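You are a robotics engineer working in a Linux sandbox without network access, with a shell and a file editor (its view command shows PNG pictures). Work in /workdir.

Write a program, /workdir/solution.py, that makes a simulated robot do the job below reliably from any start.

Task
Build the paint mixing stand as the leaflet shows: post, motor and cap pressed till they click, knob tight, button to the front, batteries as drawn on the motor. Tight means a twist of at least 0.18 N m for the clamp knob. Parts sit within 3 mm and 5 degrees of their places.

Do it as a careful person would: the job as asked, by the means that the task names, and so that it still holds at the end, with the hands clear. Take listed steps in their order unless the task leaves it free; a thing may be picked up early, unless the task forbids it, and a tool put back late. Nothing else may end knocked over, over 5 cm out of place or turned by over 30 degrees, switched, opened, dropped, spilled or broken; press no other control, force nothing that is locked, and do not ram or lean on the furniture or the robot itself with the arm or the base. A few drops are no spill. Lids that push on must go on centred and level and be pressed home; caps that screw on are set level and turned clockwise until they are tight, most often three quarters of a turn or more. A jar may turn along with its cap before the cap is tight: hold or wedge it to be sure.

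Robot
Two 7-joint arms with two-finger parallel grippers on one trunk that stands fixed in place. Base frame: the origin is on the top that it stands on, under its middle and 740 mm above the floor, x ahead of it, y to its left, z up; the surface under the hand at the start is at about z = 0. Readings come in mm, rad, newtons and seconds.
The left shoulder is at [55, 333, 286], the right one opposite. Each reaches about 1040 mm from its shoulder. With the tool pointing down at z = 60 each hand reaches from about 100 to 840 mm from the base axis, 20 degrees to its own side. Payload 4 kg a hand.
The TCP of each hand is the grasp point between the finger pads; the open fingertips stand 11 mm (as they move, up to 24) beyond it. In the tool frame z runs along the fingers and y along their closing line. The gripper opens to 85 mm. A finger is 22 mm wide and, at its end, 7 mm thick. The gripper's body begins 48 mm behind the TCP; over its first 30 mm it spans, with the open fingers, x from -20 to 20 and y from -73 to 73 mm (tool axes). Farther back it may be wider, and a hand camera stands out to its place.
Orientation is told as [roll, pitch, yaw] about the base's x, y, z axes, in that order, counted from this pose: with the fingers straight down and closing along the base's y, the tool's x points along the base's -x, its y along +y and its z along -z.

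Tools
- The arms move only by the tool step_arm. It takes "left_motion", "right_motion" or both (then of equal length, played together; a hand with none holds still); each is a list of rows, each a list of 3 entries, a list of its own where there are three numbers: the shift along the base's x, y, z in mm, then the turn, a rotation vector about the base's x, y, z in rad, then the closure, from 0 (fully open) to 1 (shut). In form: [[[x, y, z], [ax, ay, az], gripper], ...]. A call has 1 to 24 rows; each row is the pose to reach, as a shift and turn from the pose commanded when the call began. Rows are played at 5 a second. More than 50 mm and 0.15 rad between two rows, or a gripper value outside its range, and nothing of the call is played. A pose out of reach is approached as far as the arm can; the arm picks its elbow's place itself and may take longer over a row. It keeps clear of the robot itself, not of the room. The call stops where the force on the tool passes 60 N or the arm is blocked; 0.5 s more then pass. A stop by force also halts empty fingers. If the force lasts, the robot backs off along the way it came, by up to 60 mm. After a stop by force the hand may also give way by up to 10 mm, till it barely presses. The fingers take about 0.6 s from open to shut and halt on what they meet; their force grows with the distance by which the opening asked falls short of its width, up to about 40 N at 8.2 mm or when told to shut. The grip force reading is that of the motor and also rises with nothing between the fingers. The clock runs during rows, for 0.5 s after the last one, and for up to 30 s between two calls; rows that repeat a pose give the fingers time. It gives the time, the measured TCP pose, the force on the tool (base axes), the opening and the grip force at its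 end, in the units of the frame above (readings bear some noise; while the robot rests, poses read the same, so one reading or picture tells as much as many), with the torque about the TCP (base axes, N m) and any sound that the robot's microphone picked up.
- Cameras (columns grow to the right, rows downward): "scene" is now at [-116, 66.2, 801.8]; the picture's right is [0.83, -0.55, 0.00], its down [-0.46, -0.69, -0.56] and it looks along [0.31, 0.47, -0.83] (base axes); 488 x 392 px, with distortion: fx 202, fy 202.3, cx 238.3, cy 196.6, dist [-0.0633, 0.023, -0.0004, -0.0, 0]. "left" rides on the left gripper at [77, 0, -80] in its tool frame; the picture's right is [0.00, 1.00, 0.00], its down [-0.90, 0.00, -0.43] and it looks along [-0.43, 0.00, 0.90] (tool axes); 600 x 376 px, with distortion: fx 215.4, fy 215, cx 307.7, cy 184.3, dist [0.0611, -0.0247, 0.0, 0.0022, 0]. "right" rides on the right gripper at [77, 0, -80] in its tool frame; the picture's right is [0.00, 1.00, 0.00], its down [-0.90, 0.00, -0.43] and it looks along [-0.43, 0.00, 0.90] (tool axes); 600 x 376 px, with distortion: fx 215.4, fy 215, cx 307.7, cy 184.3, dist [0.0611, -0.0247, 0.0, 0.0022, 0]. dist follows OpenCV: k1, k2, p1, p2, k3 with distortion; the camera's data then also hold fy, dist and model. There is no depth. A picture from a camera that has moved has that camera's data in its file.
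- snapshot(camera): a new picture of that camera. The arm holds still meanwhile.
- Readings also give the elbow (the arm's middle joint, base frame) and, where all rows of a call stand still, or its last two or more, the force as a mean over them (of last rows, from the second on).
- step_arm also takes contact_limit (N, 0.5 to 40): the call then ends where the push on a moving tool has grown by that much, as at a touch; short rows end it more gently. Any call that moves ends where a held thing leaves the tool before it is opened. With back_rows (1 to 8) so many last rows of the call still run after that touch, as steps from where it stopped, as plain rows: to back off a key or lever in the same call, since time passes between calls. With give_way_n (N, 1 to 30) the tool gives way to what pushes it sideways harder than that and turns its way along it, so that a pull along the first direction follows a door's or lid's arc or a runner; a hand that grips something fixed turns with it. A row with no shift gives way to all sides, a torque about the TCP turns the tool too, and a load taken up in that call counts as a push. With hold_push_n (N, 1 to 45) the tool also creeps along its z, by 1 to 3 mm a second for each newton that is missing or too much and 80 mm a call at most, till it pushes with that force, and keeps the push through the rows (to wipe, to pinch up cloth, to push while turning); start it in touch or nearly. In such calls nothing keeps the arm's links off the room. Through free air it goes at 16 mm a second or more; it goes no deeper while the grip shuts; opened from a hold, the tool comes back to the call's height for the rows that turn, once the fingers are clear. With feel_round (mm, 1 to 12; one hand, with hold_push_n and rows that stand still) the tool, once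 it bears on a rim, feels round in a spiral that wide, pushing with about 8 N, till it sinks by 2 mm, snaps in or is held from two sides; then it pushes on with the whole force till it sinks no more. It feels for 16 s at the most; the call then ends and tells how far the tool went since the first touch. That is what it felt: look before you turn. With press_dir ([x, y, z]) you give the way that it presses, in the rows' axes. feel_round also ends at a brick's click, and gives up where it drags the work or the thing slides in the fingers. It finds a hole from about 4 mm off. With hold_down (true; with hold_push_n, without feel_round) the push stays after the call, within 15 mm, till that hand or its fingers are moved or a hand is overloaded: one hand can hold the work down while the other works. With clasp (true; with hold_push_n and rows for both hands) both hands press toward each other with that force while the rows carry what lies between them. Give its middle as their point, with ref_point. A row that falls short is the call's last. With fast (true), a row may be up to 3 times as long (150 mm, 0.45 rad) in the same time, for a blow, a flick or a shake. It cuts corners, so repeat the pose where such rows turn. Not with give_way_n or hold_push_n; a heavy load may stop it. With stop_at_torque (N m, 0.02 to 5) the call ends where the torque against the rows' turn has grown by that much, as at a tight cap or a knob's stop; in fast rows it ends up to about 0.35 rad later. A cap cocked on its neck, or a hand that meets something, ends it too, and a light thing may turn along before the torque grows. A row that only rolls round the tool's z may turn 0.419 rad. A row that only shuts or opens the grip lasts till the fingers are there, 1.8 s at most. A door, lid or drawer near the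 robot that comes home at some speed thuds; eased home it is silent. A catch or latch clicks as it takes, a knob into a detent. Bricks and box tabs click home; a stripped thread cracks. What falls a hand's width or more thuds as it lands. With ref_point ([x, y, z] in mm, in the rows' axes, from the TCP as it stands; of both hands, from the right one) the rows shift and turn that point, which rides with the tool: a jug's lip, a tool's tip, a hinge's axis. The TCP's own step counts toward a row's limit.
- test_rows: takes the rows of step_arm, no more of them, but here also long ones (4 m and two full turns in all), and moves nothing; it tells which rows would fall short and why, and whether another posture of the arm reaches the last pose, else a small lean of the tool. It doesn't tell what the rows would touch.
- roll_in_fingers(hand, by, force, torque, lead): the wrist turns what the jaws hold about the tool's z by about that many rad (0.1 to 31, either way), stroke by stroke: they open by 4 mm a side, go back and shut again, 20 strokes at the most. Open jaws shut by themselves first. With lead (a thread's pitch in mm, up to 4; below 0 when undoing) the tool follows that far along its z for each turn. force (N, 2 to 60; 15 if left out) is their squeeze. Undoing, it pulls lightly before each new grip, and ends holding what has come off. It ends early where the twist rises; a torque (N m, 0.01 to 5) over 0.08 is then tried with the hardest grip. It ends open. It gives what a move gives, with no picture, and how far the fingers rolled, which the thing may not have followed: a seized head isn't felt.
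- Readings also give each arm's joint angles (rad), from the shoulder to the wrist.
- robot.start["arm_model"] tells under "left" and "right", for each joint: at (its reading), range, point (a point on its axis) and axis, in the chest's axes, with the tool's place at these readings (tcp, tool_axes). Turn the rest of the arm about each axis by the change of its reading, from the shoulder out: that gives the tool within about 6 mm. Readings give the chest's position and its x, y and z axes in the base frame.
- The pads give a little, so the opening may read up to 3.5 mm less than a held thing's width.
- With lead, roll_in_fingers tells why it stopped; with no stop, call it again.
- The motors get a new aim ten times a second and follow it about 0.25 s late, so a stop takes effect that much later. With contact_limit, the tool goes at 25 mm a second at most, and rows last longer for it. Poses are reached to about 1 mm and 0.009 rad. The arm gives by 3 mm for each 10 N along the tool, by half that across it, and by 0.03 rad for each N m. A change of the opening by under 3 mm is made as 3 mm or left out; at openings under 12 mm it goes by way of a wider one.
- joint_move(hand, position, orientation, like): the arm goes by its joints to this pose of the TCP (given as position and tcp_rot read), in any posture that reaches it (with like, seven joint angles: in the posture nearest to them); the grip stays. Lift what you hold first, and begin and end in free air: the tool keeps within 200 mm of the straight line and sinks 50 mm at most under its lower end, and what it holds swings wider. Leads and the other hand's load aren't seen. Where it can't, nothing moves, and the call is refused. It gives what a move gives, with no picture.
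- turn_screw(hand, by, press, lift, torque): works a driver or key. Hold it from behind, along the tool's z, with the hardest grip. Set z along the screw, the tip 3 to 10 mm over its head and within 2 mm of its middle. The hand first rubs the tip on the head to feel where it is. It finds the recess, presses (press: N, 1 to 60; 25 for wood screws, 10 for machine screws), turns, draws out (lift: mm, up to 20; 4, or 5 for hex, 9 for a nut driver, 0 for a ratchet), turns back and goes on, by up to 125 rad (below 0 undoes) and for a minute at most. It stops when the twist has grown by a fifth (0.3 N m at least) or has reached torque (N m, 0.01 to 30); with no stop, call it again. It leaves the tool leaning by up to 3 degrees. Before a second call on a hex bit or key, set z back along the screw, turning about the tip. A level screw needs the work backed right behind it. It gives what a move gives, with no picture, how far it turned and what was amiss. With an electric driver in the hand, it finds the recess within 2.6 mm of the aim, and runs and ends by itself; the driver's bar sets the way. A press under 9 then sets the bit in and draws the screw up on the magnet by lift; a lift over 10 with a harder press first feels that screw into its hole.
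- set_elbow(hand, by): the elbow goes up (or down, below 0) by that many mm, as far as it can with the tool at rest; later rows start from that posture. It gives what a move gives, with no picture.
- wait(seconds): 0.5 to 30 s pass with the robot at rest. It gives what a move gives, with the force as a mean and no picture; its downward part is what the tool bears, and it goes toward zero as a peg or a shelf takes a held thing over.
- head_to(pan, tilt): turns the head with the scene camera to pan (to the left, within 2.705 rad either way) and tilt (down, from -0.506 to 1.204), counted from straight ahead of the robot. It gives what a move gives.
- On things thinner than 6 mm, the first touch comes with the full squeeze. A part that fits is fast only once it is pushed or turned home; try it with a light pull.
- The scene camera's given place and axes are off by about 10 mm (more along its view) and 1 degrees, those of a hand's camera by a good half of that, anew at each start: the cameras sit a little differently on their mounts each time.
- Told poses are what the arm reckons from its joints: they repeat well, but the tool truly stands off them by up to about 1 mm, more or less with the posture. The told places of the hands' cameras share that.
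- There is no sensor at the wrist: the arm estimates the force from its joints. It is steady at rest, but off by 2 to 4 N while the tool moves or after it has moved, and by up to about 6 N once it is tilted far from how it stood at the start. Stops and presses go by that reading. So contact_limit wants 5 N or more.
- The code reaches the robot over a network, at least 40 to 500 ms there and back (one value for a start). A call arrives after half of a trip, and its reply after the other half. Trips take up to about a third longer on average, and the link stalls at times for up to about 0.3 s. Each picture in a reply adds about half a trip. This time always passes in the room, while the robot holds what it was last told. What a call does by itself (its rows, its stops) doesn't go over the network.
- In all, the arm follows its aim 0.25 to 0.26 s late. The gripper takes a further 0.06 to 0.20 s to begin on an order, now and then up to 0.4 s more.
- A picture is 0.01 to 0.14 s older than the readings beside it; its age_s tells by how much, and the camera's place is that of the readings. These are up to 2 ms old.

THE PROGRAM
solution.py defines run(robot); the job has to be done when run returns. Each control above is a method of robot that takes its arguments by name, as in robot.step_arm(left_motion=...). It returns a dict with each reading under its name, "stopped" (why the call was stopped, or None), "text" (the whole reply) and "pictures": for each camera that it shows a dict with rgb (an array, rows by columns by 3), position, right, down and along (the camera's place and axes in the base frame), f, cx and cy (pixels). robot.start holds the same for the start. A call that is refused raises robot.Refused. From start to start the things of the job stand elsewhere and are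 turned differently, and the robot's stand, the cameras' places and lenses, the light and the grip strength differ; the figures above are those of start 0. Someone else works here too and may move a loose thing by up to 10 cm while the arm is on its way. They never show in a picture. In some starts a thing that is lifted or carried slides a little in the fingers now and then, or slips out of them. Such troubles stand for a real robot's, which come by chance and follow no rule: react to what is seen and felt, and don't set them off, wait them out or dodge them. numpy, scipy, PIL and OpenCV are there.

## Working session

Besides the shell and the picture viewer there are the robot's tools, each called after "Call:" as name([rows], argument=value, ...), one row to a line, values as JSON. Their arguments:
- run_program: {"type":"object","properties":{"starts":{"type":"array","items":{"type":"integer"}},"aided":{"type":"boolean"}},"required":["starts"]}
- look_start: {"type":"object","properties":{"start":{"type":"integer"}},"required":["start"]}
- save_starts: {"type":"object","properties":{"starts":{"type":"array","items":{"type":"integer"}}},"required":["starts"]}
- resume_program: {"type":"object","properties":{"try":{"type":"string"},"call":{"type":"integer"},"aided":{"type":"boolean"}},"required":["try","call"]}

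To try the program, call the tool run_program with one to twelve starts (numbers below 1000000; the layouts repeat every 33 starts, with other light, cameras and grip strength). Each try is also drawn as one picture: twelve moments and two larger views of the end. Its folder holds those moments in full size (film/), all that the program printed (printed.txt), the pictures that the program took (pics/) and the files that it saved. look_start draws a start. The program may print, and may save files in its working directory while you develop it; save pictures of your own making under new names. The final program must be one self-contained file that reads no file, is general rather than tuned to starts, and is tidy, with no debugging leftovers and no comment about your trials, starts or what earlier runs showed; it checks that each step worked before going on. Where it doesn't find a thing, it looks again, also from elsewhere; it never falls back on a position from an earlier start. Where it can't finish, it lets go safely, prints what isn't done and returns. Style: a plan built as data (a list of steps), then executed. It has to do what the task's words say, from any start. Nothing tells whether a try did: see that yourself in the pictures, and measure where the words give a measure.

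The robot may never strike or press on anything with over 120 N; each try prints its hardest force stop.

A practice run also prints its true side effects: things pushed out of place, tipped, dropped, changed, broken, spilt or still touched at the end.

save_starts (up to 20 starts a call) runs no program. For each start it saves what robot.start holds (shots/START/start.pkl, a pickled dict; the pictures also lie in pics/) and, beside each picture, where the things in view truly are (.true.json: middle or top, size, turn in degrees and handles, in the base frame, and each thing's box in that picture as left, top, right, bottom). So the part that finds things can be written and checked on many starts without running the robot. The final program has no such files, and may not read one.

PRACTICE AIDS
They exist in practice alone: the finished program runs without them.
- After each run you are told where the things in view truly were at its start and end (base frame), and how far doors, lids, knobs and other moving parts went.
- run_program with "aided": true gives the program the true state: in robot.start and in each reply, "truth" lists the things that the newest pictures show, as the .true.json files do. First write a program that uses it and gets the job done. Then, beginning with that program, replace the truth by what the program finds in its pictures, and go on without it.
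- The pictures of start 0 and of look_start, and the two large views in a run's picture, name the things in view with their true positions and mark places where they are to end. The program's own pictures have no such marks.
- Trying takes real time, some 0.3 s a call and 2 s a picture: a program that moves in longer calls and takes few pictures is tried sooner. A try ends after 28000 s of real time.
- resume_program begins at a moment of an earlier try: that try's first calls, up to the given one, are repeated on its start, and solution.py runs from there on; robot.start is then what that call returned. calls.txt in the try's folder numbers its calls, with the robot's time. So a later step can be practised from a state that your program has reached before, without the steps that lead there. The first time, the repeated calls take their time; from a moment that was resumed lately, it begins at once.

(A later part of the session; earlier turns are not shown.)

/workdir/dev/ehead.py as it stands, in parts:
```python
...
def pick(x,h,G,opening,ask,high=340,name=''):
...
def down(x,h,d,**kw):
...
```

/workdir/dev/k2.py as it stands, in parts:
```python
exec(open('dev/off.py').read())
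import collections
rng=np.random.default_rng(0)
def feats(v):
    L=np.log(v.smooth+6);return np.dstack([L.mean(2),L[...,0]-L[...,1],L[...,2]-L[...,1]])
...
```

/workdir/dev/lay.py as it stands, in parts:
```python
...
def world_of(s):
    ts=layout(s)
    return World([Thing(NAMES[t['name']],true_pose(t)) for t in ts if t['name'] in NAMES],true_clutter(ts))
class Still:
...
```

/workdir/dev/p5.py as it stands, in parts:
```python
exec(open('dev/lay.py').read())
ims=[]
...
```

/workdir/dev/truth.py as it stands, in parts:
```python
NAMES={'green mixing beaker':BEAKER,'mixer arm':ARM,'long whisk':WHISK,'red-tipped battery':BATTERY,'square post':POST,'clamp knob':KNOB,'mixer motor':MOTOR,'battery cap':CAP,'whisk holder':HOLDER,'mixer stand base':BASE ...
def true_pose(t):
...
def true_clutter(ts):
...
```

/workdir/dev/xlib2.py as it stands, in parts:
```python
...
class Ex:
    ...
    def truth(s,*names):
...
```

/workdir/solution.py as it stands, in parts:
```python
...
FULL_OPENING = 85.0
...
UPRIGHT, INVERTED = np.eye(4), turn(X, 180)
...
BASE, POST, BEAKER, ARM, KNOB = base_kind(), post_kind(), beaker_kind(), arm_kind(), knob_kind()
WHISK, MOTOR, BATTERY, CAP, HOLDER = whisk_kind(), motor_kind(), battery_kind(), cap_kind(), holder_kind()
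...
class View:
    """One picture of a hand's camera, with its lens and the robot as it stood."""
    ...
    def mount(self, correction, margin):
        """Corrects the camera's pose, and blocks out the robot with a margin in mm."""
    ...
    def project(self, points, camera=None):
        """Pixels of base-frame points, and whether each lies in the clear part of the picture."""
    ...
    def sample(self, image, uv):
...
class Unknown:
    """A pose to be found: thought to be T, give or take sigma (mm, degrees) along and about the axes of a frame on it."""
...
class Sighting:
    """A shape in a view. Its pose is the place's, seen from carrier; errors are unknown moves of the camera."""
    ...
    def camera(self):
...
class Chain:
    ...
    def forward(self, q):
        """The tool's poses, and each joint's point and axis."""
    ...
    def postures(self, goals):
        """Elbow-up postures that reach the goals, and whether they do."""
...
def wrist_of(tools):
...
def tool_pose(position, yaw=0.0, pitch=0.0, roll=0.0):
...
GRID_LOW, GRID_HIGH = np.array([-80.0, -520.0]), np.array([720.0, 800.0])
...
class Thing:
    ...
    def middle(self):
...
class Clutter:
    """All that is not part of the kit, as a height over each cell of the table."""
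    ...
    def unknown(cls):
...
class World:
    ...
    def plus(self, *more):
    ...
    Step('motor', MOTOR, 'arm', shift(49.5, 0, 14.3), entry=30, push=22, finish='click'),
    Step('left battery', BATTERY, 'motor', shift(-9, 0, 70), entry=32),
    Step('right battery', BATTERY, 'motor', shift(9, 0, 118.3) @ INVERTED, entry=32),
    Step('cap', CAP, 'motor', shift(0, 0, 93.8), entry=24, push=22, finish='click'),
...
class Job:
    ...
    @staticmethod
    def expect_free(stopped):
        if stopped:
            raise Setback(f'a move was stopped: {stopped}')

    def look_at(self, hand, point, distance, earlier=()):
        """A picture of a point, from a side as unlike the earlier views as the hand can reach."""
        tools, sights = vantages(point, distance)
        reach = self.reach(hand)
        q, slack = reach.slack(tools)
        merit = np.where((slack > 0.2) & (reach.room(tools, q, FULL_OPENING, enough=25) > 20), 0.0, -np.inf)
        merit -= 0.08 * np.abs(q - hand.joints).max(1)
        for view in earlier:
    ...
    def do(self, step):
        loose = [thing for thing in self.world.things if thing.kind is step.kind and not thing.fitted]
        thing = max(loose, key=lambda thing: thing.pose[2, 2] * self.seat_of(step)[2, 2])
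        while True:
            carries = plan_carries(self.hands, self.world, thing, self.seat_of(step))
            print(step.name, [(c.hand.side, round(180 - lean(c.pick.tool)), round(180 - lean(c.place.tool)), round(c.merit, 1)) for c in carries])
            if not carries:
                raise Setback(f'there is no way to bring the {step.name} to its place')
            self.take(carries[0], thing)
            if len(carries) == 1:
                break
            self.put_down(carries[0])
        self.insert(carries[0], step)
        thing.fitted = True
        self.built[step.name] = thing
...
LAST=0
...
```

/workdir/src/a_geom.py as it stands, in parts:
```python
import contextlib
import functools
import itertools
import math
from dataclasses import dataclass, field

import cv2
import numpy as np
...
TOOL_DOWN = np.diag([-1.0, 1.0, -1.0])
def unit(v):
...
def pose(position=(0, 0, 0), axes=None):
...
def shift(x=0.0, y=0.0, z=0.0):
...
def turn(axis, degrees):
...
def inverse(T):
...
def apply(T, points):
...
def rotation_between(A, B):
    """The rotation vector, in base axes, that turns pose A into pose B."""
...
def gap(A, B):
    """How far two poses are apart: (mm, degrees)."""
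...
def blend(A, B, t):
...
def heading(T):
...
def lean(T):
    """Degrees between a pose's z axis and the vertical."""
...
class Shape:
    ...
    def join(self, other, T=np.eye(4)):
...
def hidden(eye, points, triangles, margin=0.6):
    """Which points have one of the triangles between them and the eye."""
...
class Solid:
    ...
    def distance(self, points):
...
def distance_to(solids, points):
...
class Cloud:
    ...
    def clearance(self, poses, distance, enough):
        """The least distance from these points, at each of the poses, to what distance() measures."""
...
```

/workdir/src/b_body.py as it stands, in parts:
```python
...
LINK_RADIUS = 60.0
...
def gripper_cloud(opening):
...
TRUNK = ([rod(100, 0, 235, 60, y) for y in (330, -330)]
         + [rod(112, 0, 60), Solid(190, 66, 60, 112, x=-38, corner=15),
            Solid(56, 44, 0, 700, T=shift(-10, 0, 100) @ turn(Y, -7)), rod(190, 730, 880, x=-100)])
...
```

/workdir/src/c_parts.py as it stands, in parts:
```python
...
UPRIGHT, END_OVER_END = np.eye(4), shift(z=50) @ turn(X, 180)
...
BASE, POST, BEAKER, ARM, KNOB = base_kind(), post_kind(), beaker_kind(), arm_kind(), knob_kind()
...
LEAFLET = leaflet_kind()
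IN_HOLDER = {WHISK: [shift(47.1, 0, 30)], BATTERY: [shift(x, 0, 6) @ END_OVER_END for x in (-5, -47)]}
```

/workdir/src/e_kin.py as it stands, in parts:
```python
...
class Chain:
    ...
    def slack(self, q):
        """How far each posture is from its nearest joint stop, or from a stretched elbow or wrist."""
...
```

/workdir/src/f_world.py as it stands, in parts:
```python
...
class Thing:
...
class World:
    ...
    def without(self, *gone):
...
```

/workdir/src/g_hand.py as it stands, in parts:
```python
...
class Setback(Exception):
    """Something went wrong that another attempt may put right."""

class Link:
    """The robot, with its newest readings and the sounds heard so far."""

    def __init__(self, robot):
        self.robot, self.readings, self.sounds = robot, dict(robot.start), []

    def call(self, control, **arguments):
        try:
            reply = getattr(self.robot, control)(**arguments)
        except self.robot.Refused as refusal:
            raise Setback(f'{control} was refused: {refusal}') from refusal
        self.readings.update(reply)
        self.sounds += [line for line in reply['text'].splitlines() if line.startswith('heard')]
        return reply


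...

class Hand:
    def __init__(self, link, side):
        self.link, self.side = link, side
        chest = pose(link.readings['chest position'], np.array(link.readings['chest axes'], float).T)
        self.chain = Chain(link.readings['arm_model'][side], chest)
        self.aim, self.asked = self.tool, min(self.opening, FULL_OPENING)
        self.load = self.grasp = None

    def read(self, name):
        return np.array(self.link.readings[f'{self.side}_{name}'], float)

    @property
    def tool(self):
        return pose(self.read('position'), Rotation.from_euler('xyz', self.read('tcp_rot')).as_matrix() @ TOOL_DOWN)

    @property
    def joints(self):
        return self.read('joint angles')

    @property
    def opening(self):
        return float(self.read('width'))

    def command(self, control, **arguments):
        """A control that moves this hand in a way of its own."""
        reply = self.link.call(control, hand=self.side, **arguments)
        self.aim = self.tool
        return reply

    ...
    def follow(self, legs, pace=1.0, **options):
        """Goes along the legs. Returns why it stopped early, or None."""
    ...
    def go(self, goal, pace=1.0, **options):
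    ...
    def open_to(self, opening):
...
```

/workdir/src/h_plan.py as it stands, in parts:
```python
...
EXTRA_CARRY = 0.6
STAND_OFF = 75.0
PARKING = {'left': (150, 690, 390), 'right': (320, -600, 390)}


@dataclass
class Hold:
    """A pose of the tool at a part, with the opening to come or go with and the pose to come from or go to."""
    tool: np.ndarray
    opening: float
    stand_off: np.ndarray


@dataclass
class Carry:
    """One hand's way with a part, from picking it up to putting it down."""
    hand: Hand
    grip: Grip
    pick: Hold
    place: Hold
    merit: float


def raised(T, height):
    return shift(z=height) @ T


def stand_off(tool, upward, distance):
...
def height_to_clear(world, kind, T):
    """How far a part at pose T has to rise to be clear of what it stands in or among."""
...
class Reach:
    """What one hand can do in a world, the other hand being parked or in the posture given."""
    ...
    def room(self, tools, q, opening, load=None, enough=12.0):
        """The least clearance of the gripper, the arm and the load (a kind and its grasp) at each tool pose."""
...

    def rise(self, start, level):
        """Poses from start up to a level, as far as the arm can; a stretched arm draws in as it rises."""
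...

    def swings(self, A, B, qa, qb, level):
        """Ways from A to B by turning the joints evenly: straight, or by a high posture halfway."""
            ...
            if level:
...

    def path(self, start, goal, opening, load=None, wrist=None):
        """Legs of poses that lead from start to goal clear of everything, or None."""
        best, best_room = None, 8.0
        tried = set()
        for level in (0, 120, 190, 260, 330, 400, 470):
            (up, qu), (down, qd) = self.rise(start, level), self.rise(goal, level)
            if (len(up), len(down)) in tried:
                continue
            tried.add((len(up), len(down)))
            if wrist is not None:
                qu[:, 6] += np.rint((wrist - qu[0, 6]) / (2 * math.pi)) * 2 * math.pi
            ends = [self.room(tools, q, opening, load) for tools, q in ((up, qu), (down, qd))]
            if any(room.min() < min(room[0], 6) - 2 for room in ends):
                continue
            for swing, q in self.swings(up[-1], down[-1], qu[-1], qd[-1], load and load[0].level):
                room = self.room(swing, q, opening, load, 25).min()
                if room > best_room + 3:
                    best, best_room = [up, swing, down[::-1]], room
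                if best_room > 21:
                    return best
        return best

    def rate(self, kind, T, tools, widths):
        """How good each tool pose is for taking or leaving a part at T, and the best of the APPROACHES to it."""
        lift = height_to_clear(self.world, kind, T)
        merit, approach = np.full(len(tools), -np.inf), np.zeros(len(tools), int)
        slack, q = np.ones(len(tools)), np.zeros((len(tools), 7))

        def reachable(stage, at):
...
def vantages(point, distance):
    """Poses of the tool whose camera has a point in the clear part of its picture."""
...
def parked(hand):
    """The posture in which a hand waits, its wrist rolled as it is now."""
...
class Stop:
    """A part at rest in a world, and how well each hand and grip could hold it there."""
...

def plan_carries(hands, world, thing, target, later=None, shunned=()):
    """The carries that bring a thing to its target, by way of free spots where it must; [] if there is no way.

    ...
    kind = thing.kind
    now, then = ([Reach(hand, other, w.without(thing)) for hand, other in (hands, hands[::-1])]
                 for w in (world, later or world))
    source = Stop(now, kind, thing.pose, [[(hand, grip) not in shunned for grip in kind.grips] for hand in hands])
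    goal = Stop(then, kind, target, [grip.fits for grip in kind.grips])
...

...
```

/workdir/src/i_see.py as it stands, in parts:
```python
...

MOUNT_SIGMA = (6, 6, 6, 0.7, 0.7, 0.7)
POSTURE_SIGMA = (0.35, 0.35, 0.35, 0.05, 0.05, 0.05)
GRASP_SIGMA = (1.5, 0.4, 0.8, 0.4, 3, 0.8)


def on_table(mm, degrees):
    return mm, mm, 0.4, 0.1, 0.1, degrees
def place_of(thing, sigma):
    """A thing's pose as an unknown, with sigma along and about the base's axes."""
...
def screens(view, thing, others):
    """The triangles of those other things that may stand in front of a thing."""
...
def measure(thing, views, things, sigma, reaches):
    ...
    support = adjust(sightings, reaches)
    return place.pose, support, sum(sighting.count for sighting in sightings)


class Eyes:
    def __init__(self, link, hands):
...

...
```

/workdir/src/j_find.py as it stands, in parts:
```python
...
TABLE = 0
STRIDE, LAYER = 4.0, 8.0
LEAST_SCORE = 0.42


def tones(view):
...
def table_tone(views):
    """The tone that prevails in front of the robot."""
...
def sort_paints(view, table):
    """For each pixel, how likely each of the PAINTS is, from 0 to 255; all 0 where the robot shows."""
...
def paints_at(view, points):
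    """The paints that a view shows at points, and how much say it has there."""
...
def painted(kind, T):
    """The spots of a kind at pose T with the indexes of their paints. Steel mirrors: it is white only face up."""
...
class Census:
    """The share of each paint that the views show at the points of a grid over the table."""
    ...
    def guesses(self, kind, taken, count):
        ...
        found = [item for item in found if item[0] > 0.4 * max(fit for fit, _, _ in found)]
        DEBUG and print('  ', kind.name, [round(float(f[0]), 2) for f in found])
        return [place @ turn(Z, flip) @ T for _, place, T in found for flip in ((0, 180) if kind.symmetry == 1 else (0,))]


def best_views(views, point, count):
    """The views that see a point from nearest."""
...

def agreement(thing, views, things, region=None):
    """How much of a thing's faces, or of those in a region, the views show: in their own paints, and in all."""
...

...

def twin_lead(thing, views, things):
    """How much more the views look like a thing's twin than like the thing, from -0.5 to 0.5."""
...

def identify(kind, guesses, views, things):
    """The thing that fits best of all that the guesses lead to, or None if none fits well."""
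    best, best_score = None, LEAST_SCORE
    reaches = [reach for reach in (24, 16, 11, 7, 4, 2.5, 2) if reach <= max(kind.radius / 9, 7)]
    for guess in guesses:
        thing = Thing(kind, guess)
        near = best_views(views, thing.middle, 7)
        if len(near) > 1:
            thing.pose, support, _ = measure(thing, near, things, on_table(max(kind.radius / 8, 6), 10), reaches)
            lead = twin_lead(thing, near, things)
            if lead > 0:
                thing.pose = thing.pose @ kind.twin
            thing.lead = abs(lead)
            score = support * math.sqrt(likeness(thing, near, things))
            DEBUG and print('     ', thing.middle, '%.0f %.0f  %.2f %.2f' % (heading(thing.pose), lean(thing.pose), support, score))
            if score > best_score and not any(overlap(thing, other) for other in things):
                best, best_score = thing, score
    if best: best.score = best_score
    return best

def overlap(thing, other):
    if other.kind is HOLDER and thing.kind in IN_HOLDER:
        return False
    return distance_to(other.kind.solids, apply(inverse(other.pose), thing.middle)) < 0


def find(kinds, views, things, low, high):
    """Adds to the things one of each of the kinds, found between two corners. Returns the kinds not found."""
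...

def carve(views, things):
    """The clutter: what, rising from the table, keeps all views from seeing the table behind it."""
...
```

View /workdir/dev/m.png

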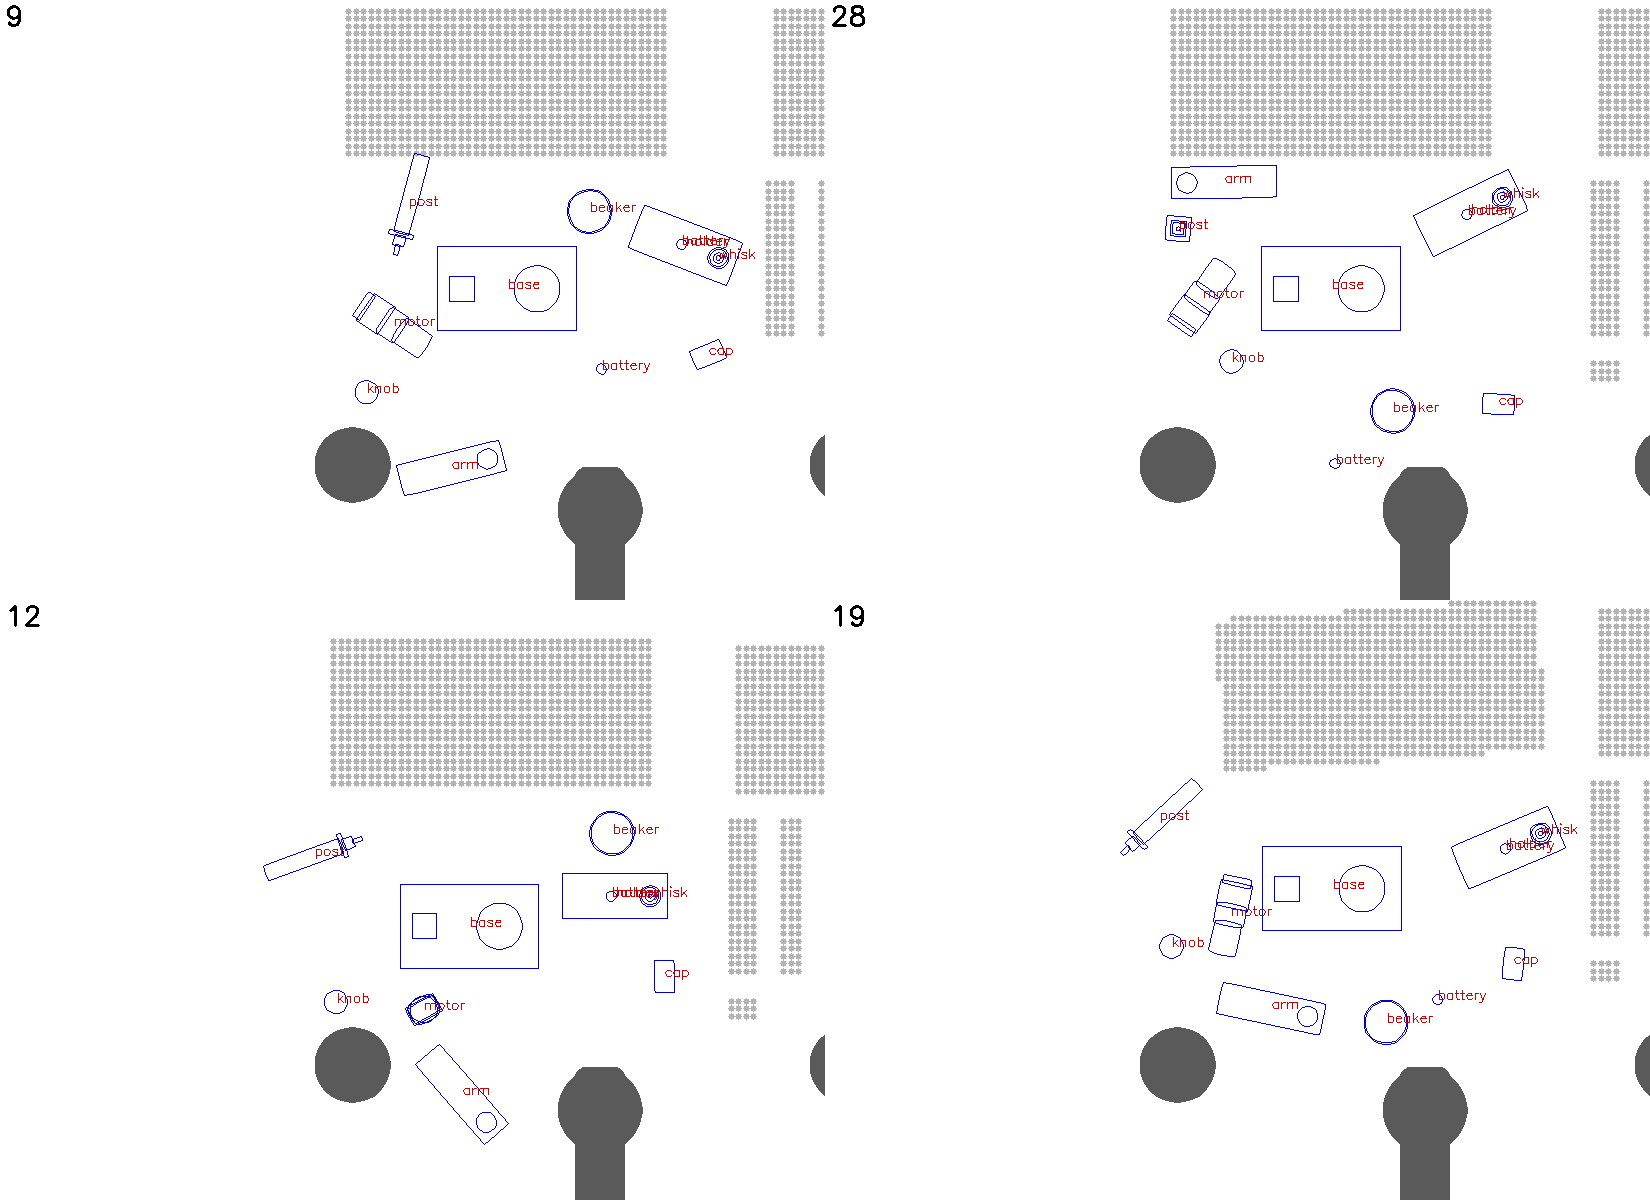

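```bash
cd /workdir; python - <<'E'
s=open('dev/lay.py').read()
s=s.replace("""    return World([Thing(NAMES[t['name']],true_pose(t)) for t in ts if t['name'] in NAMES],true_clutter(ts))""","""    L=[t for t in ts if t['name']=='mixer leaflet'][0]
    return World([Thing(NAMES[t['name']],true_pose(t)) for t in ts if t['name'] in NAMES]+[Thing(LEAFLET,shift(*L['centre'][:2])@turn(Z,L['yaw']))],true_clutter([t for t in ts if t is not L]))""")
open('dev/lay.py','w').write(s)
E
cat > dev/p6.py <<'E'
exec(open('dev/lay.py').read())
for s in (9,28):
    w=world_of(s);link=Link(Still(s));hands=[Hand(link,'left'),Hand(link,'right')]
    th=[t for t in w.things if t.kind is ARM][0]
    now=[Reach(h,o,w.without(th)) for h,o in (hands,hands[::-1])]
    st=Stop(now,ARM,th.pose,True);print(s,th.middle,st.best.max(1))
    if s==9:
      for r in now:
        tools=st.tools[:,0];q,sl=r.slack(tools)
        g=gripper_cloud(50).clearance(tools,r.world.distance,12)
        links=r.chain.links(q);away=r.world.distance(links[:,2:].reshape(-1,3),80,TRUNK).reshape(len(q),-1).min(1)-LINK_RADIUS
        for k in np.flatnonzero((sl>0)&(g>0)): print(r.hand.side,tools[k][:3,3],tools[k][:3,2],'%.2f %.1f %.1f'%(sl[k],g[k],away[k]),r.room(tools[k:k+1],q[k:k+1],50))
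E
python dev/p6.py
```

```text
9 [ 56.   198.    10.25] [2.69 3.08]
left [ 54.68 203.29  28.73] [-0.12  0.49 -0.87] 0.34 9.3 42.4 [9.25]
left [ 50.33 220.76  28.73] [-0.12  0.49 -0.87] 0.17 12.0 45.1 [12.]
left [ 66.1 157.5  28.4] [-0.06  0.25 -0.97] 0.11 12.0 50.9 [12.]
left [ 47.41 232.45  25.5 ] [-0.17  0.69 -0.71] 0.69 12.0 39.3 [12.]
left [ 70.45 140.04  28.4 ] [-0.06  0.25 -0.97] 0.28 12.0 46.9 [12.]
right [ 57.39 192.44  28.4 ] [-0.06  0.25 -0.97] 0.59 7.9 43.3 [7.88]
right [ 59.03 185.83  28.73] [-0.12  0.49 -0.87] 0.23 12.0 42.4 [12.]
right [ 57.39 192.44  28.4 ] [-0.06  0.25 -0.97] 0.34 12.0 43.3 [12.]
right [ 56.   198.    25.16] [ 0.  0. -1.] 0.12 7.1 23.8 [7.14]
right [ 54.68 203.29  28.73] [-0.12  0.49 -0.87] 0.31 12.0 42.1 [12.]
right [ 54.68 203.29  28.73] [-0.12  0.49 -0.87] 0.50 9.3 42.0 [9.25]
right [ 53.03 209.9   28.4 ] [-0.06  0.25 -0.97] 0.30 12.0 41.4 [12.]
right [ 61.74 174.97  28.4 ] [-0.06  0.25 -0.97] 0.52 12.0 44.2 [12.]
right [ 63.39 168.36  28.73] [-0.12  0.49 -0.87] 0.17 12.0 45.8 [12.]
right [ 61.74 174.97  28.4 ] [-0.06  0.25 -0.97] 0.38 12.0 44.2 [12.]
right [ 60.35 180.53  25.16] [ 0.  0. -1.] 0.13 10.0 36.6 [10.01]
right [ 50.33 220.76  28.73] [-0.12  0.49 -0.87] 0.41 8.0 42.3 [8.04]
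right [ 50.33 220.76  28.73] [-0.12  0.49 -0.87] 0.44 12.0 42.3 [12.]
right [ 48.68 227.37  28.4 ] [-0.06  0.25 -0.97] 0.27 9.3 40.5 [9.26]
right [ 64.71 163.07  25.16] [ 0.  0. -1.] 1.33 10.0 38.5 [10.01]
right [ 66.1 157.5  28.4] [-0.06  0.25 -0.97] 0.45 12.0 45.7 [12.]
right [ 67.74 150.9   28.73] [-0.12  0.49 -0.87] 0.11 12.0 50.2 [12.]
right [ 69.18 145.12  25.5 ] [-0.17  0.69 -0.71] 0.01 5.1 68.8 [5.09]
right [ 66.1 157.5  28.4] [-0.06  0.25 -0.97] 0.44 12.0 45.7 [12.]
right [ 64.71 163.07  25.16] [ 0.  0. -1.] 0.14 10.0 38.4 [10.01]
right [ 47.41 232.45  25.5 ] [-0.17  0.69 -0.71] 0.32 12.0 38.9 [12.]
right [ 45.97 238.23  28.73] [-0.12  0.49 -0.87] 0.39 12.0 41.1 [12.]
right [ 69.06 145.6   25.16] [ 0.  0. -1.] 1.25 10.0 41.0 [10.01]
right [ 70.45 140.04  28.4 ] [-0.06  0.25 -0.97] 0.38 12.0 46.0 [12.]
right [ 72.1  133.43  28.73] [-0.12  0.49 -0.87] 0.06 12.0 54.5 [12.]
right [ 70.45 140.04  28.4 ] [-0.06  0.25 -0.97] 0.38 12.0 45.9 [12.]
right [ 69.06 145.6   25.16] [ 0.  0. -1.] 0.14 10.0 41.0 [10.01]
28 [437.   268.    10.25] [2.48 2.26]
```

```bash
cd /workdir; cut -c1-230 runs/014_start22/printed.txt | sed -n '14,82p'
```

```text
       [-0.  ,  0.  ,  1.  , 10.24],
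       [ 0.  ,  0.  ,  0.  ,  1.  ]]), 'right': array([[ 1.  ,  0.  ,  0.  ,  0.89],
       [-0.  ,  1.  ,  0.01, -1.59],
       [-0.  , -0.01,  1.  , -0.9 ],
       [ 0.  ,  0.  ,  0.  ,  1.  ]])}
CHECKPOINT post 57
post [('left', 0, 0, np.float64(3.2))]
#60 t146 joint_move r  {'position': [319.8421649028955, -599.9631966131225, 389.8799999972113], 'orientation': [-1.2808672544828426e-06, 0.0006000258971747829, 1.7197582737512769], 'like': [-0.8048345197036575, 0.1437980356100068,
#62 t152 joint_move l  {'position': [401.60041653263823, 282.1319075825287, 211.06588292398078], 'orientation': [-0.002478680335123773, -0.0006432196126366918, 2.505237716779169], 'like': [0.13712884219597077, 0.20354026333225575,
   [19] SEE post 0.76 mid [400.7  282.43  68.02] yaw 143.5 lean 0.1 moved [-0.63  0.1  -0.06] [ 0.01  0.03 -0.01] TRUE [402.0, 283.0, 68.0] -126.0 0 [0.0, 136.0]
   [20] SEE post 0.67 mid [400.67 282.54  68.05] yaw 143.5 lean 0.1 moved [-0.03  0.12  0.03] [-0.01  0.01 -0.03] TRUE [402.0, 283.0, 68.0] -126.0 0 [0.0, 136.0]
#66 t156 step_arm l 3 {'contact_limit': 9} [401.1 282.5 135.9] [  0.2  -0.3 143.2] F [0.5 1.5 1.2] w 28.4 0.2 q [ 0.12  0.34 -0.02  2.09  0.01  0.72  0.49] []
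   [21] HELD post 0.71 mid [400.58 282.24  99.37] yaw 143.3 lean 0.3 moved [ 0.37 -0.38  1.14] [ 0.09 -0.17  0.1 ] TRUE [401.0, 283.0, 98.0] -126.0 0 [30.0, 166.0]
   [22] HELD post 0.71 mid [294.95 185.14 151.55] yaw 90.1 lean 0.6 moved [-0.03 -0.04  0.07] [ 0.06 -0.   -0.04] TRUE [296.0, 185.0, 150.0] -180.0 1 [82.0, 218.0]
   [22] SEE base 0.74 mid [294.79 125.26  23.8 ] yaw -90.1 lean 0.4 moved [-0.12  0.47 -0.07] [-0.01 -0.1  -0.09] TRUE [295.0, 124.0, 24.0] -90.0 0 [0.0, 48.0]
   [23] HELD post 0.70 mid [294.29 184.88 121.93] yaw 89.9 lean 0.5 moved [ 0.08 -0.06  0.19] [ 0.1  -0.05 -0.12] TRUE [295.0, 185.0, 120.0] -180.0 1 [53.0, 188.0]
   [23] SEE base 0.75 mid [294.38 125.12  23.78] yaw -90.3 lean 0.5 moved [-0.41 -0.15 -0.02] [-0.   -0.06 -0.19] TRUE [295.0, 124.0, 24.0] -90.0 0 [0.0, 48.0]
#76 t169 step_arm l 10 {'contact_limit': 6} [294.3 185.8 155. ] [-0.3  0.  90. ] F [-0.3 -0.1 -0.5] w 13.9 44.5 q [ 0.31  0.17 -0.27  2.26  0.07  0.72  0.94] ["stopped in row 10 (left hand): the force on the tool changed by as muc
   proud 2.7283949767354727 off [ 0.4  -0.19]
   [24] HELD post 0.70 mid [294.21 184.13  88.38] yaw 89.9 lean 1.1 moved [-0.38 -1.05 -0.06] [-1.21  0.41 -0.05] TRUE [295.0, 185.0, 87.0] -180.0 0 [19.0, 155.0]
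#78 t173 step_arm l 15 {'hold_push_n': 22} [294.5 185.3 153.4] [-0.5  0.4 89.9] F [-4.2  0.5 19. ] w 13.9 44.8 q [ 0.3   0.17 -0.27  2.26  0.07  0.7   0.94] ['heard: snap']
   proud 1.051396049728794 off [ 0.7  -0.34]
   [25] HELD post 0.71 mid [294.43 183.21  86.76] yaw 89.8 lean 1.7 moved [-0.25  0.05 -0.03] [-0.22  0.28 -0.03] TRUE [295.0, 185.0, 86.0] -180.0 0 [18.0, 154.0]
   [26] SEE post 0.76 mid [294.26 183.6   87.26] yaw 89.8 lean 1.3 moved [-0.17  0.39  0.5 ] [ 0.49 -0.01 -0.  ] TRUE [295.0, 185.0, 86.0] -180.0 0 [18.0, 154.0]
CHECKPOINT beaker 82
beaker [('left', 0, 0, np.float64(3.3))]
   [27] SEE beaker 0.75 mid [399.17 130.39  39.33] yaw -128.9 lean 0.1 moved [-1.06  0.28  0.2 ] [-0.   -0.01  0.81] TRUE [400.0, 130.0, 39.0] 86.0 0 [0.0, 78.0]
   [28] SEE beaker 0.70 mid [398.92 130.12  39.73] yaw -128.0 lean 0.1 moved [-0.25 -0.28  0.4 ] [-0.02 -0.02  0.89] TRUE [400.0, 130.0, 39.0] 86.0 0 [0.0, 78.0]
#87 t185 step_arm l 3 {'contact_limit': 9} [398.9 130.3  72.4] [  -0.2   -0.1 -128. ] F [-0.7  0.1  0. ] w 71.2 0.1 q [ 0.61  0.55  0.11  2.01 -0.11  0.59 -1.33] []
   [29] HELD beaker 0.69 mid [399.04 130.14  68.97] yaw -128.2 lean 1.2 moved [ 0.18 -0.19 -0.5 ] [-0.89  0.59 -0.22] TRUE [400.0, 130.0, 69.0] 86.0 0 [30.0, 108.0]
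   [30] HELD beaker 0.77 mid [293.68  85.01 100.28] yaw 44.2 lean 0.4 moved [ 0.   -0.01  0.01] [ 0.05  0.07 -0.53] TRUE [294.0, 84.0, 100.0] -101.0 1 [60.0, 140.0]
   [30] SEE base 0.71 mid [295.   125.71  24.06] yaw -90.9 lean 0.5 moved [0.61 0.59 0.28] [ 0.02 -0.02 -0.59] TRUE [295.0, 124.0, 24.0] -90.0 0 [0.0, 48.0]
   [31] HELD beaker 0.74 mid [294.27  86.27  70.68] yaw 44.2 lean 0.7 moved [-0.03 -0.02 -0.  ] [-0.01  0.02 -0.08] TRUE [295.0, 85.0, 71.0] -101.0 1 [31.0, 110.0]
   [31] SEE base 0.67 mid [295.14 125.44  24.01] yaw -90.8 lean 0.5 moved [ 0.15 -0.27 -0.05] [ 0.04 -0.01  0.03] TRUE [295.0, 124.0, 24.0] -90.0 0 [0.0, 48.0]
#101 t211 step_arm l 5 {'contact_limit': 6} [294.8  85.2  90.7] [-0.8  0.6 45. ] F [-0.1  1.1  1.1] w 57.1 10.4 q [ 0.4   0.48 -0.52  2.16  0.42  0.58  1.13] ["stopped in row 5 (left hand): the force on the tool changed by as much
   proud 0.4532708114103201 off [ 0.31 -0.57]
   [32] HELD beaker 0.77 mid [294.81  85.15  57.55] yaw 44.1 lean 0.8 moved [0.09 0.33 0.08] [ 0.41 -0.01 -0.04] TRUE [295.0, 84.0, 57.0] -101.0 1 [18.0, 97.0]
   [33] SEE beaker 0.80 mid [294.01  85.21  58.58] yaw 44.1 lean 0.7 moved [-0.8   0.06  1.03] [0.09 0.19 0.04] TRUE [295.0, 84.0, 57.0] -101.0 0 [18.0, 96.0]
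CHECKPOINT arm 105
arm [('right', 15, 15, np.float64(3.0))]
#106 t218 joint_move l  {'position': [294.38183672039446, 86.7389540638692, 165.68023035265458], 'orientation': [-0.014000420023655591, 0.010599999943998961, 0.7855999954918329], 'like': [0.7924464298229507, 0.25658080541267386, 0
#108 t226 joint_move l  {'position': [149.54246937156105, 690.150957457476, 390.09000000038293], 'orientation': [0.0006007769836611221, -0.0014997386991713046, -3.0947209377236904], 'like': [-1.3335006705873729, 0.1352401241737502
#111 t236 joint_move r  {'position': [131.47008960807926, 159.81891759058774, 100.68112820842435], 'orientation': [0.0017927089026161802, 0.2621960041789886, -1.6541296461729562], 'like': [1.4092335734700645, 0.5468293205771032, -
   [34] SEE arm 0.82 mid [134.34 184.27  10.26] yaw -94.7 lean 0.1 moved [ 0.66 -0.65  0.17] [-0.02  0.01  0.16] TRUE [134.0, 185.0, 10.0] -95.0 0 [0.0, 20.0]
   [35] SEE arm 0.85 mid [134.39 184.61  10.04] yaw -94.7 lean 0.1 moved [ 0.05  0.35 -0.22] [-0.    0.   -0.03] TRUE [134.0, 185.0, 10.0] -95.0 0 [0.0, 20.0]
#115 t239 step_arm r 3 {'contact_limit': 9} [134.  178.6  28.6] [  0.4  15.  -95. ] F [-1.5 -1.4 -0.2] w 56.4 0.0 q [ 1.41  0.72 -0.02  1.9  -0.    0.25  0.07] []
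   [36] HELD arm 0.83 mid [135.17 185.3   41.05] yaw -94.5 lean 1.1 moved [0.48 0.49 0.7 ] [ 0.84 -0.37  0.03] TRUE [134.0, 186.0, 40.0] -95.0 0 [30.0, 50.0]
   [37] HELD arm 0.79 mid [293.8  135.6  199.49] yaw -90.6 lean 0.9 moved [-0.06  0.27 -0.38] [-0.96  0.03  0.06] TRUE [293.0, 136.0, 199.0] -91.0 1 [188.0, 210.0]
   [37] SEE base 0.90 mid [294.08 125.44  24.  ] yaw -90.8 lean 0.5 moved [-1.06  0.01 -0.02] [-0.    0.    0.03] TRUE [295.0, 124.0, 24.0] -90.0 0 [0.0, 48.0]
   [38] HELD arm 0.82 mid [293.17 135.26 170.5 ] yaw -90.7 lean 0.9 moved [ 0.07 -0.13  0.11] [ 0.34 -0.07 -0.07] TRUE [293.0, 135.0, 170.0] -91.0 0 [159.0, 180.0]
   [38] SEE base 0.71 mid [294.95 125.3   24.11] yaw -91.0 lean 0.5 moved [ 0.87 -0.14  0.11] [ 0.   -0.   -0.18] TRUE [295.0, 124.0, 24.0] -90.0 0 [0.0, 48.0]
#125 t253 step_arm r 9 {'contact_limit': 6} [293.8 128.1 156.7] [  0.2  14.9 -91. ] F [0.  0.5 0.5] w 42.0 44.5 q [ 0.98  0.5  -0.05  1.76 -0.17  0.66  0.65] ["stopped in row 9 (right hand): the force on the tool changed by as muc
   proud 0.5959115263950423 off [ 0.34 -0.62]
   [39] HELD arm 0.82 mid [294.32 134.4  139.15] yaw -90.9 lean 0.7 moved [-0.11 -0.07  0.19] [0.45 0.07 0.07] TRUE [294.0, 135.0, 138.0] -91.0 0 [128.0, 149.0]
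   [40] SEE arm 0.84 mid [294.8  133.93 136.03] yaw -89.8 lean 2.9 moved [ 0.47 -0.47 -3.12] [ 2.2  -0.21  1.17] TRUE [295.0, 134.0, 136.0] -90.0 3 [122.0, 151.0]
CHECKPOINT knob 129
knob [('left', 0, 1, np.float64(3.1))]
#131 t266 joint_move r  {'position': [320.0896949593326, -599.7517564017235, 390.0599999750667], 'orientation': [8.802424833476152e-08, -0.0005997699237212384, 2.9659582746593305], 'like': [-0.8038127167575029, 0.14476565356002385
#133 t272 joint_move l  {'position': [348.94903007438865, 368.5241067911422, 105.15883718523156], 'orientation': [-0.00010315392928317291, -0.000876520911963663, 1.0156315930689064], 'like': [-0.1362703241270555, 0.318286155841908
   [41] SEE knob 0.66 mid [348.6  368.97   9.42] yaw 58.2 lean 0.0 moved [-0.51  0.36  0.04] [-0.   -0.    0.04] TRUE [349.0, 369.0, 10.0] -92.0 0 [0.0, 19.0]
   [42] SEE knob 0.60 mid [348.76 369.07   9.52] yaw 58.3 lean 0.0 moved [0.16 0.09 0.1 ] [-0.    0.    0.05] TRUE [349.0, 369.0, 10.0] -92.0 0 [0.0, 19.0]
#137 t276 step_arm l 3 {'contact_limit': 9} [348.9 368.5  30.1] [-0.2 -0.1 58.3] F [-0.3  0.8 -1.7] w 44.4 0.1 q [-0.16  0.55 -0.02  2.36  0.05  0.23  2.21] []
   [43] HELD knob 0.54 mid [348.71 368.26  39.77] yaw 58.2 lean 0.4 moved [ 0.03 -0.45  0.33] [-0.44  0.17 -0.02] TRUE [349.0, 369.0, 39.0] -92.0 0 [30.0, 49.0]
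   [44] HELD knob 0.60 mid [293.92 184.9  200.49] yaw 44.8 lean 1.4 moved [-0.21 -0.41  0.51] [-0.29  0.27 -0.03] TRUE [295.0, 185.0, 200.0] -105.0 1 [190.0, 210.0]
   [44] SEE post 0.72 mid [293.8  183.66  87.28] yaw 89.8 lean 1.3 moved [-0.46  0.07  0.02] [-0.    0.    0.04] TRUE [295.0, 185.0, 86.0] -180.0 0 [18.0, 154.0]
   [45] HELD knob 0.55 mid [294.01 184.81 171.35] yaw 44.6 lean 1.4 moved [-0.1  -0.02  0.17] [-0.14  0.2  -0.04] TRUE [295.0, 185.0, 170.0] -105.0 1 [161.0, 180.0]
   [45] SEE post 0.72 mid [293.49 184.15  87.33] yaw 89.7 lean 1.2 moved [-0.3   0.49  0.05] [ 0.04  0.06 -0.12] TRUE [295.0, 185.0, 86.0] -180.0 0 [18.0, 154.0]
#147 t288 step_arm l 5 {'contact_limit': 6} [294.  185.7 178.7] [-0.9 -0.1 44.7] F [-0.1 -0.2  0.3] w 30.4 43.9 q [ 0.27  0.12 -0.3   2.22  0.04  0.8   1.76] ["stopped in row 5 (left hand): the force on the tool changed by as much
   proud -0.16425825943133532 off [ 0.38 -1.  ]
```

```bash
cd /workdir; rm -rf /tmp/src_bak1; cp -r src /tmp/src_bak1
python - <<'E'
def sub(path, old, new, count=1):
    s=open(path).read()
    assert old in s, (path, old)
    open(path,'w').write(s.replace(old,new) if count==0 else s.replace(old,new,count))

# ---- seeing
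s=open('src/i_see.py').read()
s=s[:s.index('class Eyes:')]
s=s.replace("""MOUNT_SIGMA = (6, 6, 6, 0.7, 0.7, 0.7)
POSTURE_SIGMA = (0.35, 0.35, 0.35, 0.05, 0.05, 0.05)
GRASP_SIGMA = (1.5, 0.4, 0.8, 0.4, 3, 0.8)


""","")
s+='''def measure_held(thing, grasp, view, things, sigma, reaches):
    """The same for a thing in the fingers: its pose in the tool frame, and the share of its edges shown."""
    place = Unknown(grasp, sigma, inverse(grasp))
    support = adjust([Sighting(view, thing.kind.shape, place, screens(view, thing, things), carrier=view.tool)], reaches)
    return place.pose, support


def flattened(T, before):
    """Of a measured pose only the shift along the table and the turn about the vertical, from the pose before."""
    yaw = math.degrees(rotation_between(before, T)[2])
    return pose((*T[:2, 3], before[2, 3]), turn(Z, yaw)[:3, :3] @ before[:3, :3])
'''
s=s.replace("""    return place.pose, support, sum(sighting.count for sighting in sightings)""","""    return flattened(place.pose, thing.pose), support, sum(sighting.count for sighting in sightings)""")
open('src/i_see.py','w').write(s)

p='src/j_find.py'
sub(p,"        DEBUG and print('  ', kind.name, [round(float(f[0]), 2) for f in found])\n","")
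sub(p,"LEAST_SCORE = 0.42\n","")
s=open(p).read()
a=s.index('def agreement(');b=s.index('def twin_lead(')
s=s[:a]+'''def agreement(thing, views, things, region=None, paint=None):
    """How much of a thing's faces, or of those in a region, the views show in their own or a given paint, and in all."""
    points, normals, paints = painted(thing.kind, thing.pose)
    wanted = region is None or region.distance(apply(inverse(thing.pose), points)) < 0
    own = apply(thing.pose, thing.kind.shape.triangles)
    agreed = asked = 0.0
    for view in views:
        eye = view.camera[:3, 3]
        shown, say = paints_at(view, points)
        say *= wanted * np.maximum(np.einsum('ij,ij->i', normals, unit(eye - points)), 0) ** 2
        say[say > 0] *= ~hidden(eye, points[say > 0], np.concatenate([own, screens(view, thing, things)]))
        agreed, asked = agreed + say @ shown[np.arange(len(paints)), paints if paint is None else paint], asked + say.sum()
    return agreed, asked


def likeness(thing, views, things):
    agreed, asked = agreement(thing, views, things)
    return agreed / (asked + 0.5)


def bareness(thing, views, things):
    """The share of a thing's faces in whose place the views show the table."""
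    agreed, asked = agreement(thing, views, things, paint=TABLE)
    return agreed / (asked + 4)


'''+s[b:]
a=s.index('def identify(');b=s.index('def overlap(')
s=s[:a]+'''def identify(kind, guesses, views, things):
    """The thing that fits best of all that the guesses lead to, or None if none fits well."""
    best, best_score = None, 0.25 if kind is BASE else 0.42
    reaches = [reach for reach in (24, 16, 11, 7, 4, 2.5, 2) if reach <= max(kind.radius / 9, 7)]
    for guess in guesses:
        thing = Thing(kind, guess)
        near = best_views(views, thing.middle, 7)
        if len(near) > 1:
            thing.pose, support, _ = measure(thing, near, things, on_table(max(kind.radius / 8, 6), 10), reaches)
            if twin_lead(thing, near, things) > 0:
                thing.pose = thing.pose @ kind.twin
            score = support * math.sqrt(likeness(thing, near, things))
            if score > best_score and not any(overlap(thing, other) for other in things):
                best, best_score = thing, score
    return best


'''+s[b:]
s=s.replace("""    if other.kind is HOLDER and thing.kind in IN_HOLDER:
        return False
    return distance_to(other.kind.solids, apply(inverse(other.pose), thing.middle)) < 0""","""    if other.kind is not thing.kind and (other.fitted or other.kind is HOLDER) and thing.middle[2] > 25:
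        return False
    return distance_to(other.kind.solids, apply(inverse(other.pose), thing.middle)) < 0""")
a=s.index('def find(');b=s.index('def carve(')
s=s[:a]+'''def find(kinds, views, things, low, high, hints=()):
    """Adds to the things what it finds of the kinds, between two corners or where a hint has one."""
    census = Census(views, np.maximum(low, GRID_LOW), np.minimum(high, GRID_HIGH))
    for kind in kinds:
        guesses = [hint.pose for hint in hints if hint.kind is kind]
        guesses += [other.pose @ seat for other in things if other.kind is HOLDER for seat in IN_HOLDER.get(kind, ())]
        things += filter(None, [identify(kind, guesses + census.guesses(kind, things, 4), views, things)])


'''+s[b:]
open(p,'w').write(s)

# ---- hand
p='src/g_hand.py'
sub(p,"""class Link:
    \"\"\"The robot, with its newest readings and the sounds heard so far.\"\"\"

    def __init__(self, robot):
        self.robot, self.readings, self.sounds = robot, dict(robot.start), []
""","""def expect_free(stopped):
    if stopped:
        raise Setback(f'a move was stopped: {stopped}')


class Link:
    \"\"\"The robot, with its newest readings and the number of clicks heard so far.\"\"\"

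    def __init__(self, robot):
        self.robot, self.readings, self.clicks = robot, dict(robot.start), 0
""")
sub(p,"""        self.sounds += [line for line in reply['text'].splitlines() if line.startswith('heard')]
""","""        self.clicks += any(line.startswith('heard') and ('snap' in line or 'click' in line)
                           for line in reply['text'].splitlines())
""")
sub(p,"""class Hand:
""","""@dataclass
class Load:
    \"\"\"A thing in the fingers: its pose in the tool frame as last measured and as expected, and where it came from.\"\"\"
    thing: Thing
    grasp: np.ndarray
    expected: np.ndarray
    origin: np.ndarray
    carry: 'Carry'


class Hand:
""")
sub(p,"        self.load = self.grasp = None\n","        self.load = None\n")
sub(p,"""    def command(self""","""    @property
    def holding(self):
        return self.opening > self.asked + 1

    def command(self""")

# ---- planner
p='src/h_plan.py'
s=open(p).read()
a=s.index('    def rise(self');b=s.index('    def swings(self')
s=s[:a]+'''    def rise(self, start, level, aside):
        """Poses from start, after a step aside, up to a level as far as the arm can; a stretched arm draws in."""
        step = line(start, shift(*aside) @ start) if any(aside) else start[None]
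        tools = np.array([raised(step[-1], h) for h in np.arange(0, max(level - start[2, 3], 0) + 1, 15)])
        wrist = wrist_of(tools) - self.chain.shoulder
        reach = max(np.linalg.norm(wrist[0]), 690)
        allowed = np.sqrt(np.maximum(reach ** 2 - wrist[:, 2] ** 2, 0)) / np.linalg.norm(wrist[:, :2], axis=1)
        tools[:, :2, 3] -= wrist[:, :2] * np.maximum(1 - allowed, 0)[:, None]
        tools = np.concatenate([step[:-1], tools])
        q, slack = self.slack(tools)
        fine = (slack >= min(slack[0], 0.15) - 0.03) & (np.abs(q - q[0]).max(1) < 2)
        count = max(int(np.cumprod(fine).sum()), 1)
        return tools[:count], q[:count]

    def way_up(self, start, level, opening, load, asides):
        """The rise from start that ends with the most room, or None if each would touch something."""
        best, best_room = None, -np.inf
        for aside in asides:
            tools, q = self.rise(start, level, aside)
            room = self.room(tools, q, opening, load, 25)
            if room.min() >= min(room[0], 6) - 2 and room[-1] > best_room + 3:
                best, best_room = (tools, q), room[-1]
            if best_room > 21:
                break
        return best

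'''+s[b:]
a=s.index('    def path(self');b=s.index('    def rate(self')
s=s[:a]+'''    def path(self, start, goal, opening, load=None, wrist=None):
        """Legs of poses that lead from start to goal clear of everything, or None.

        An empty hand goes over the tops of all loose things where it can, as they may have been moved."""
        lowest = 0 if load or gap(start, goal)[0] < 40 else OVERHEAD
        best, best_room = None, 8.0
        tried = set()
        for asides, level in itertools.product((ASIDES[:1], ASIDES), sorted(LEVELS, key=lambda level: level < lowest)):
            if best and asides is ASIDES:
                break
            ways = [self.way_up(end, level, opening, load, asides) for end in (start, goal)]
            if None in ways:
                continue
            (up, qu), (down, qd) = ways
            if (up.tobytes(), down.tobytes()) in tried:
                continue
            tried.add((up.tobytes(), down.tobytes()))
            if wrist is not None:
                qu[:, 6] += np.rint((wrist - qu[0, 6]) / (2 * math.pi)) * 2 * math.pi
            for swing, q in self.swings(up[-1], down[-1], qu[-1], qd[-1], load and load[0].level):
                room = self.room(swing, q, opening, load, 25).min()
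                if room > best_room + 3:
                    best, best_room = [up, swing, down[::-1]], room
                if best_room > 21:
                    return best
        return best

'''+s[b:]
s=s.replace("STAND_OFF = 75.0\n","""STAND_OFF = 75.0
LEVELS, OVERHEAD = (0, 120, 200, 260, 330, 400, 470), 200
ASIDES = ((0, 0), (70, 0), (-70, 0), (0, 70), (0, -70), (60, 60), (60, -60))
""")
open(p,'w').write(s)
E
cat > src/k_eyes.py <<'E'
# ----------------------------------------------------------------------------
# The hands' cameras
# ----------------------------------------------------------------------------

MOUNT_SIGMA = (6, 6, 6, 0.7, 0.7, 0.7)
POSTURE_SIGMA = (0.35, 0.35, 0.35, 0.05, 0.05, 0.05)


class Eyes:
    def __init__(self, link, hands):
        self.link, self.hands = link, hands
        self.mounts = {hand.side: np.eye(4) for hand in hands}
        self.margin, self.tables = 8.0, {}

    def snap(self, hand):
        picture = self.link.call('snapshot', camera=hand.side)['pictures'][hand.side]
        spheres = np.concatenate([each.chain.spheres(each.joints, each is not hand) for each in self.hands])
        return self.develop(View(picture, hand.side, hand.tool, hand.opening, spheres))

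    def develop(self, view):
        view.mount(self.mounts[view.side], self.margin)
        if view.side in self.tables:
            sort_paints(view, self.tables[view.side])
        return view

    def learn_table(self, views):
        """Learns the colour in which each camera shows the table."""
        for side in {view.side for view in views}:
            self.tables[side] = table_tone([view for view in views if view.side == side])
        for view in views:
            self.develop(view)

    def calibrate(self, views, things):
        """Finds how the cameras sit on their mounts, together with the places of the things."""
        errors = {side: Unknown(np.eye(4), MOUNT_SIGMA) for side in self.mounts}
        places = {thing: place_of(thing, on_table(5, 4)) for thing in things}
        sightings = []
        for view in views:
            shake = Unknown(np.eye(4), POSTURE_SIGMA)
            sightings += [Sighting(view, thing.kind.shape, place, screens(view, thing, things), (errors[view.side], shake))
                          for thing, place in places.items() if view.project(thing.middle)[1]]
        adjust(sightings, (12, 8, 5, 3, 2, 2))
        for thing, place in places.items():
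            thing.pose = flattened(place.pose, thing.pose)
        self.mounts, self.margin = {side: self.mounts[side] @ errors[side].pose for side in errors}, 1.5
        for view in views:
            self.develop(view)
E
cat > src/m_bench.py <<'E'
# ----------------------------------------------------------------------------
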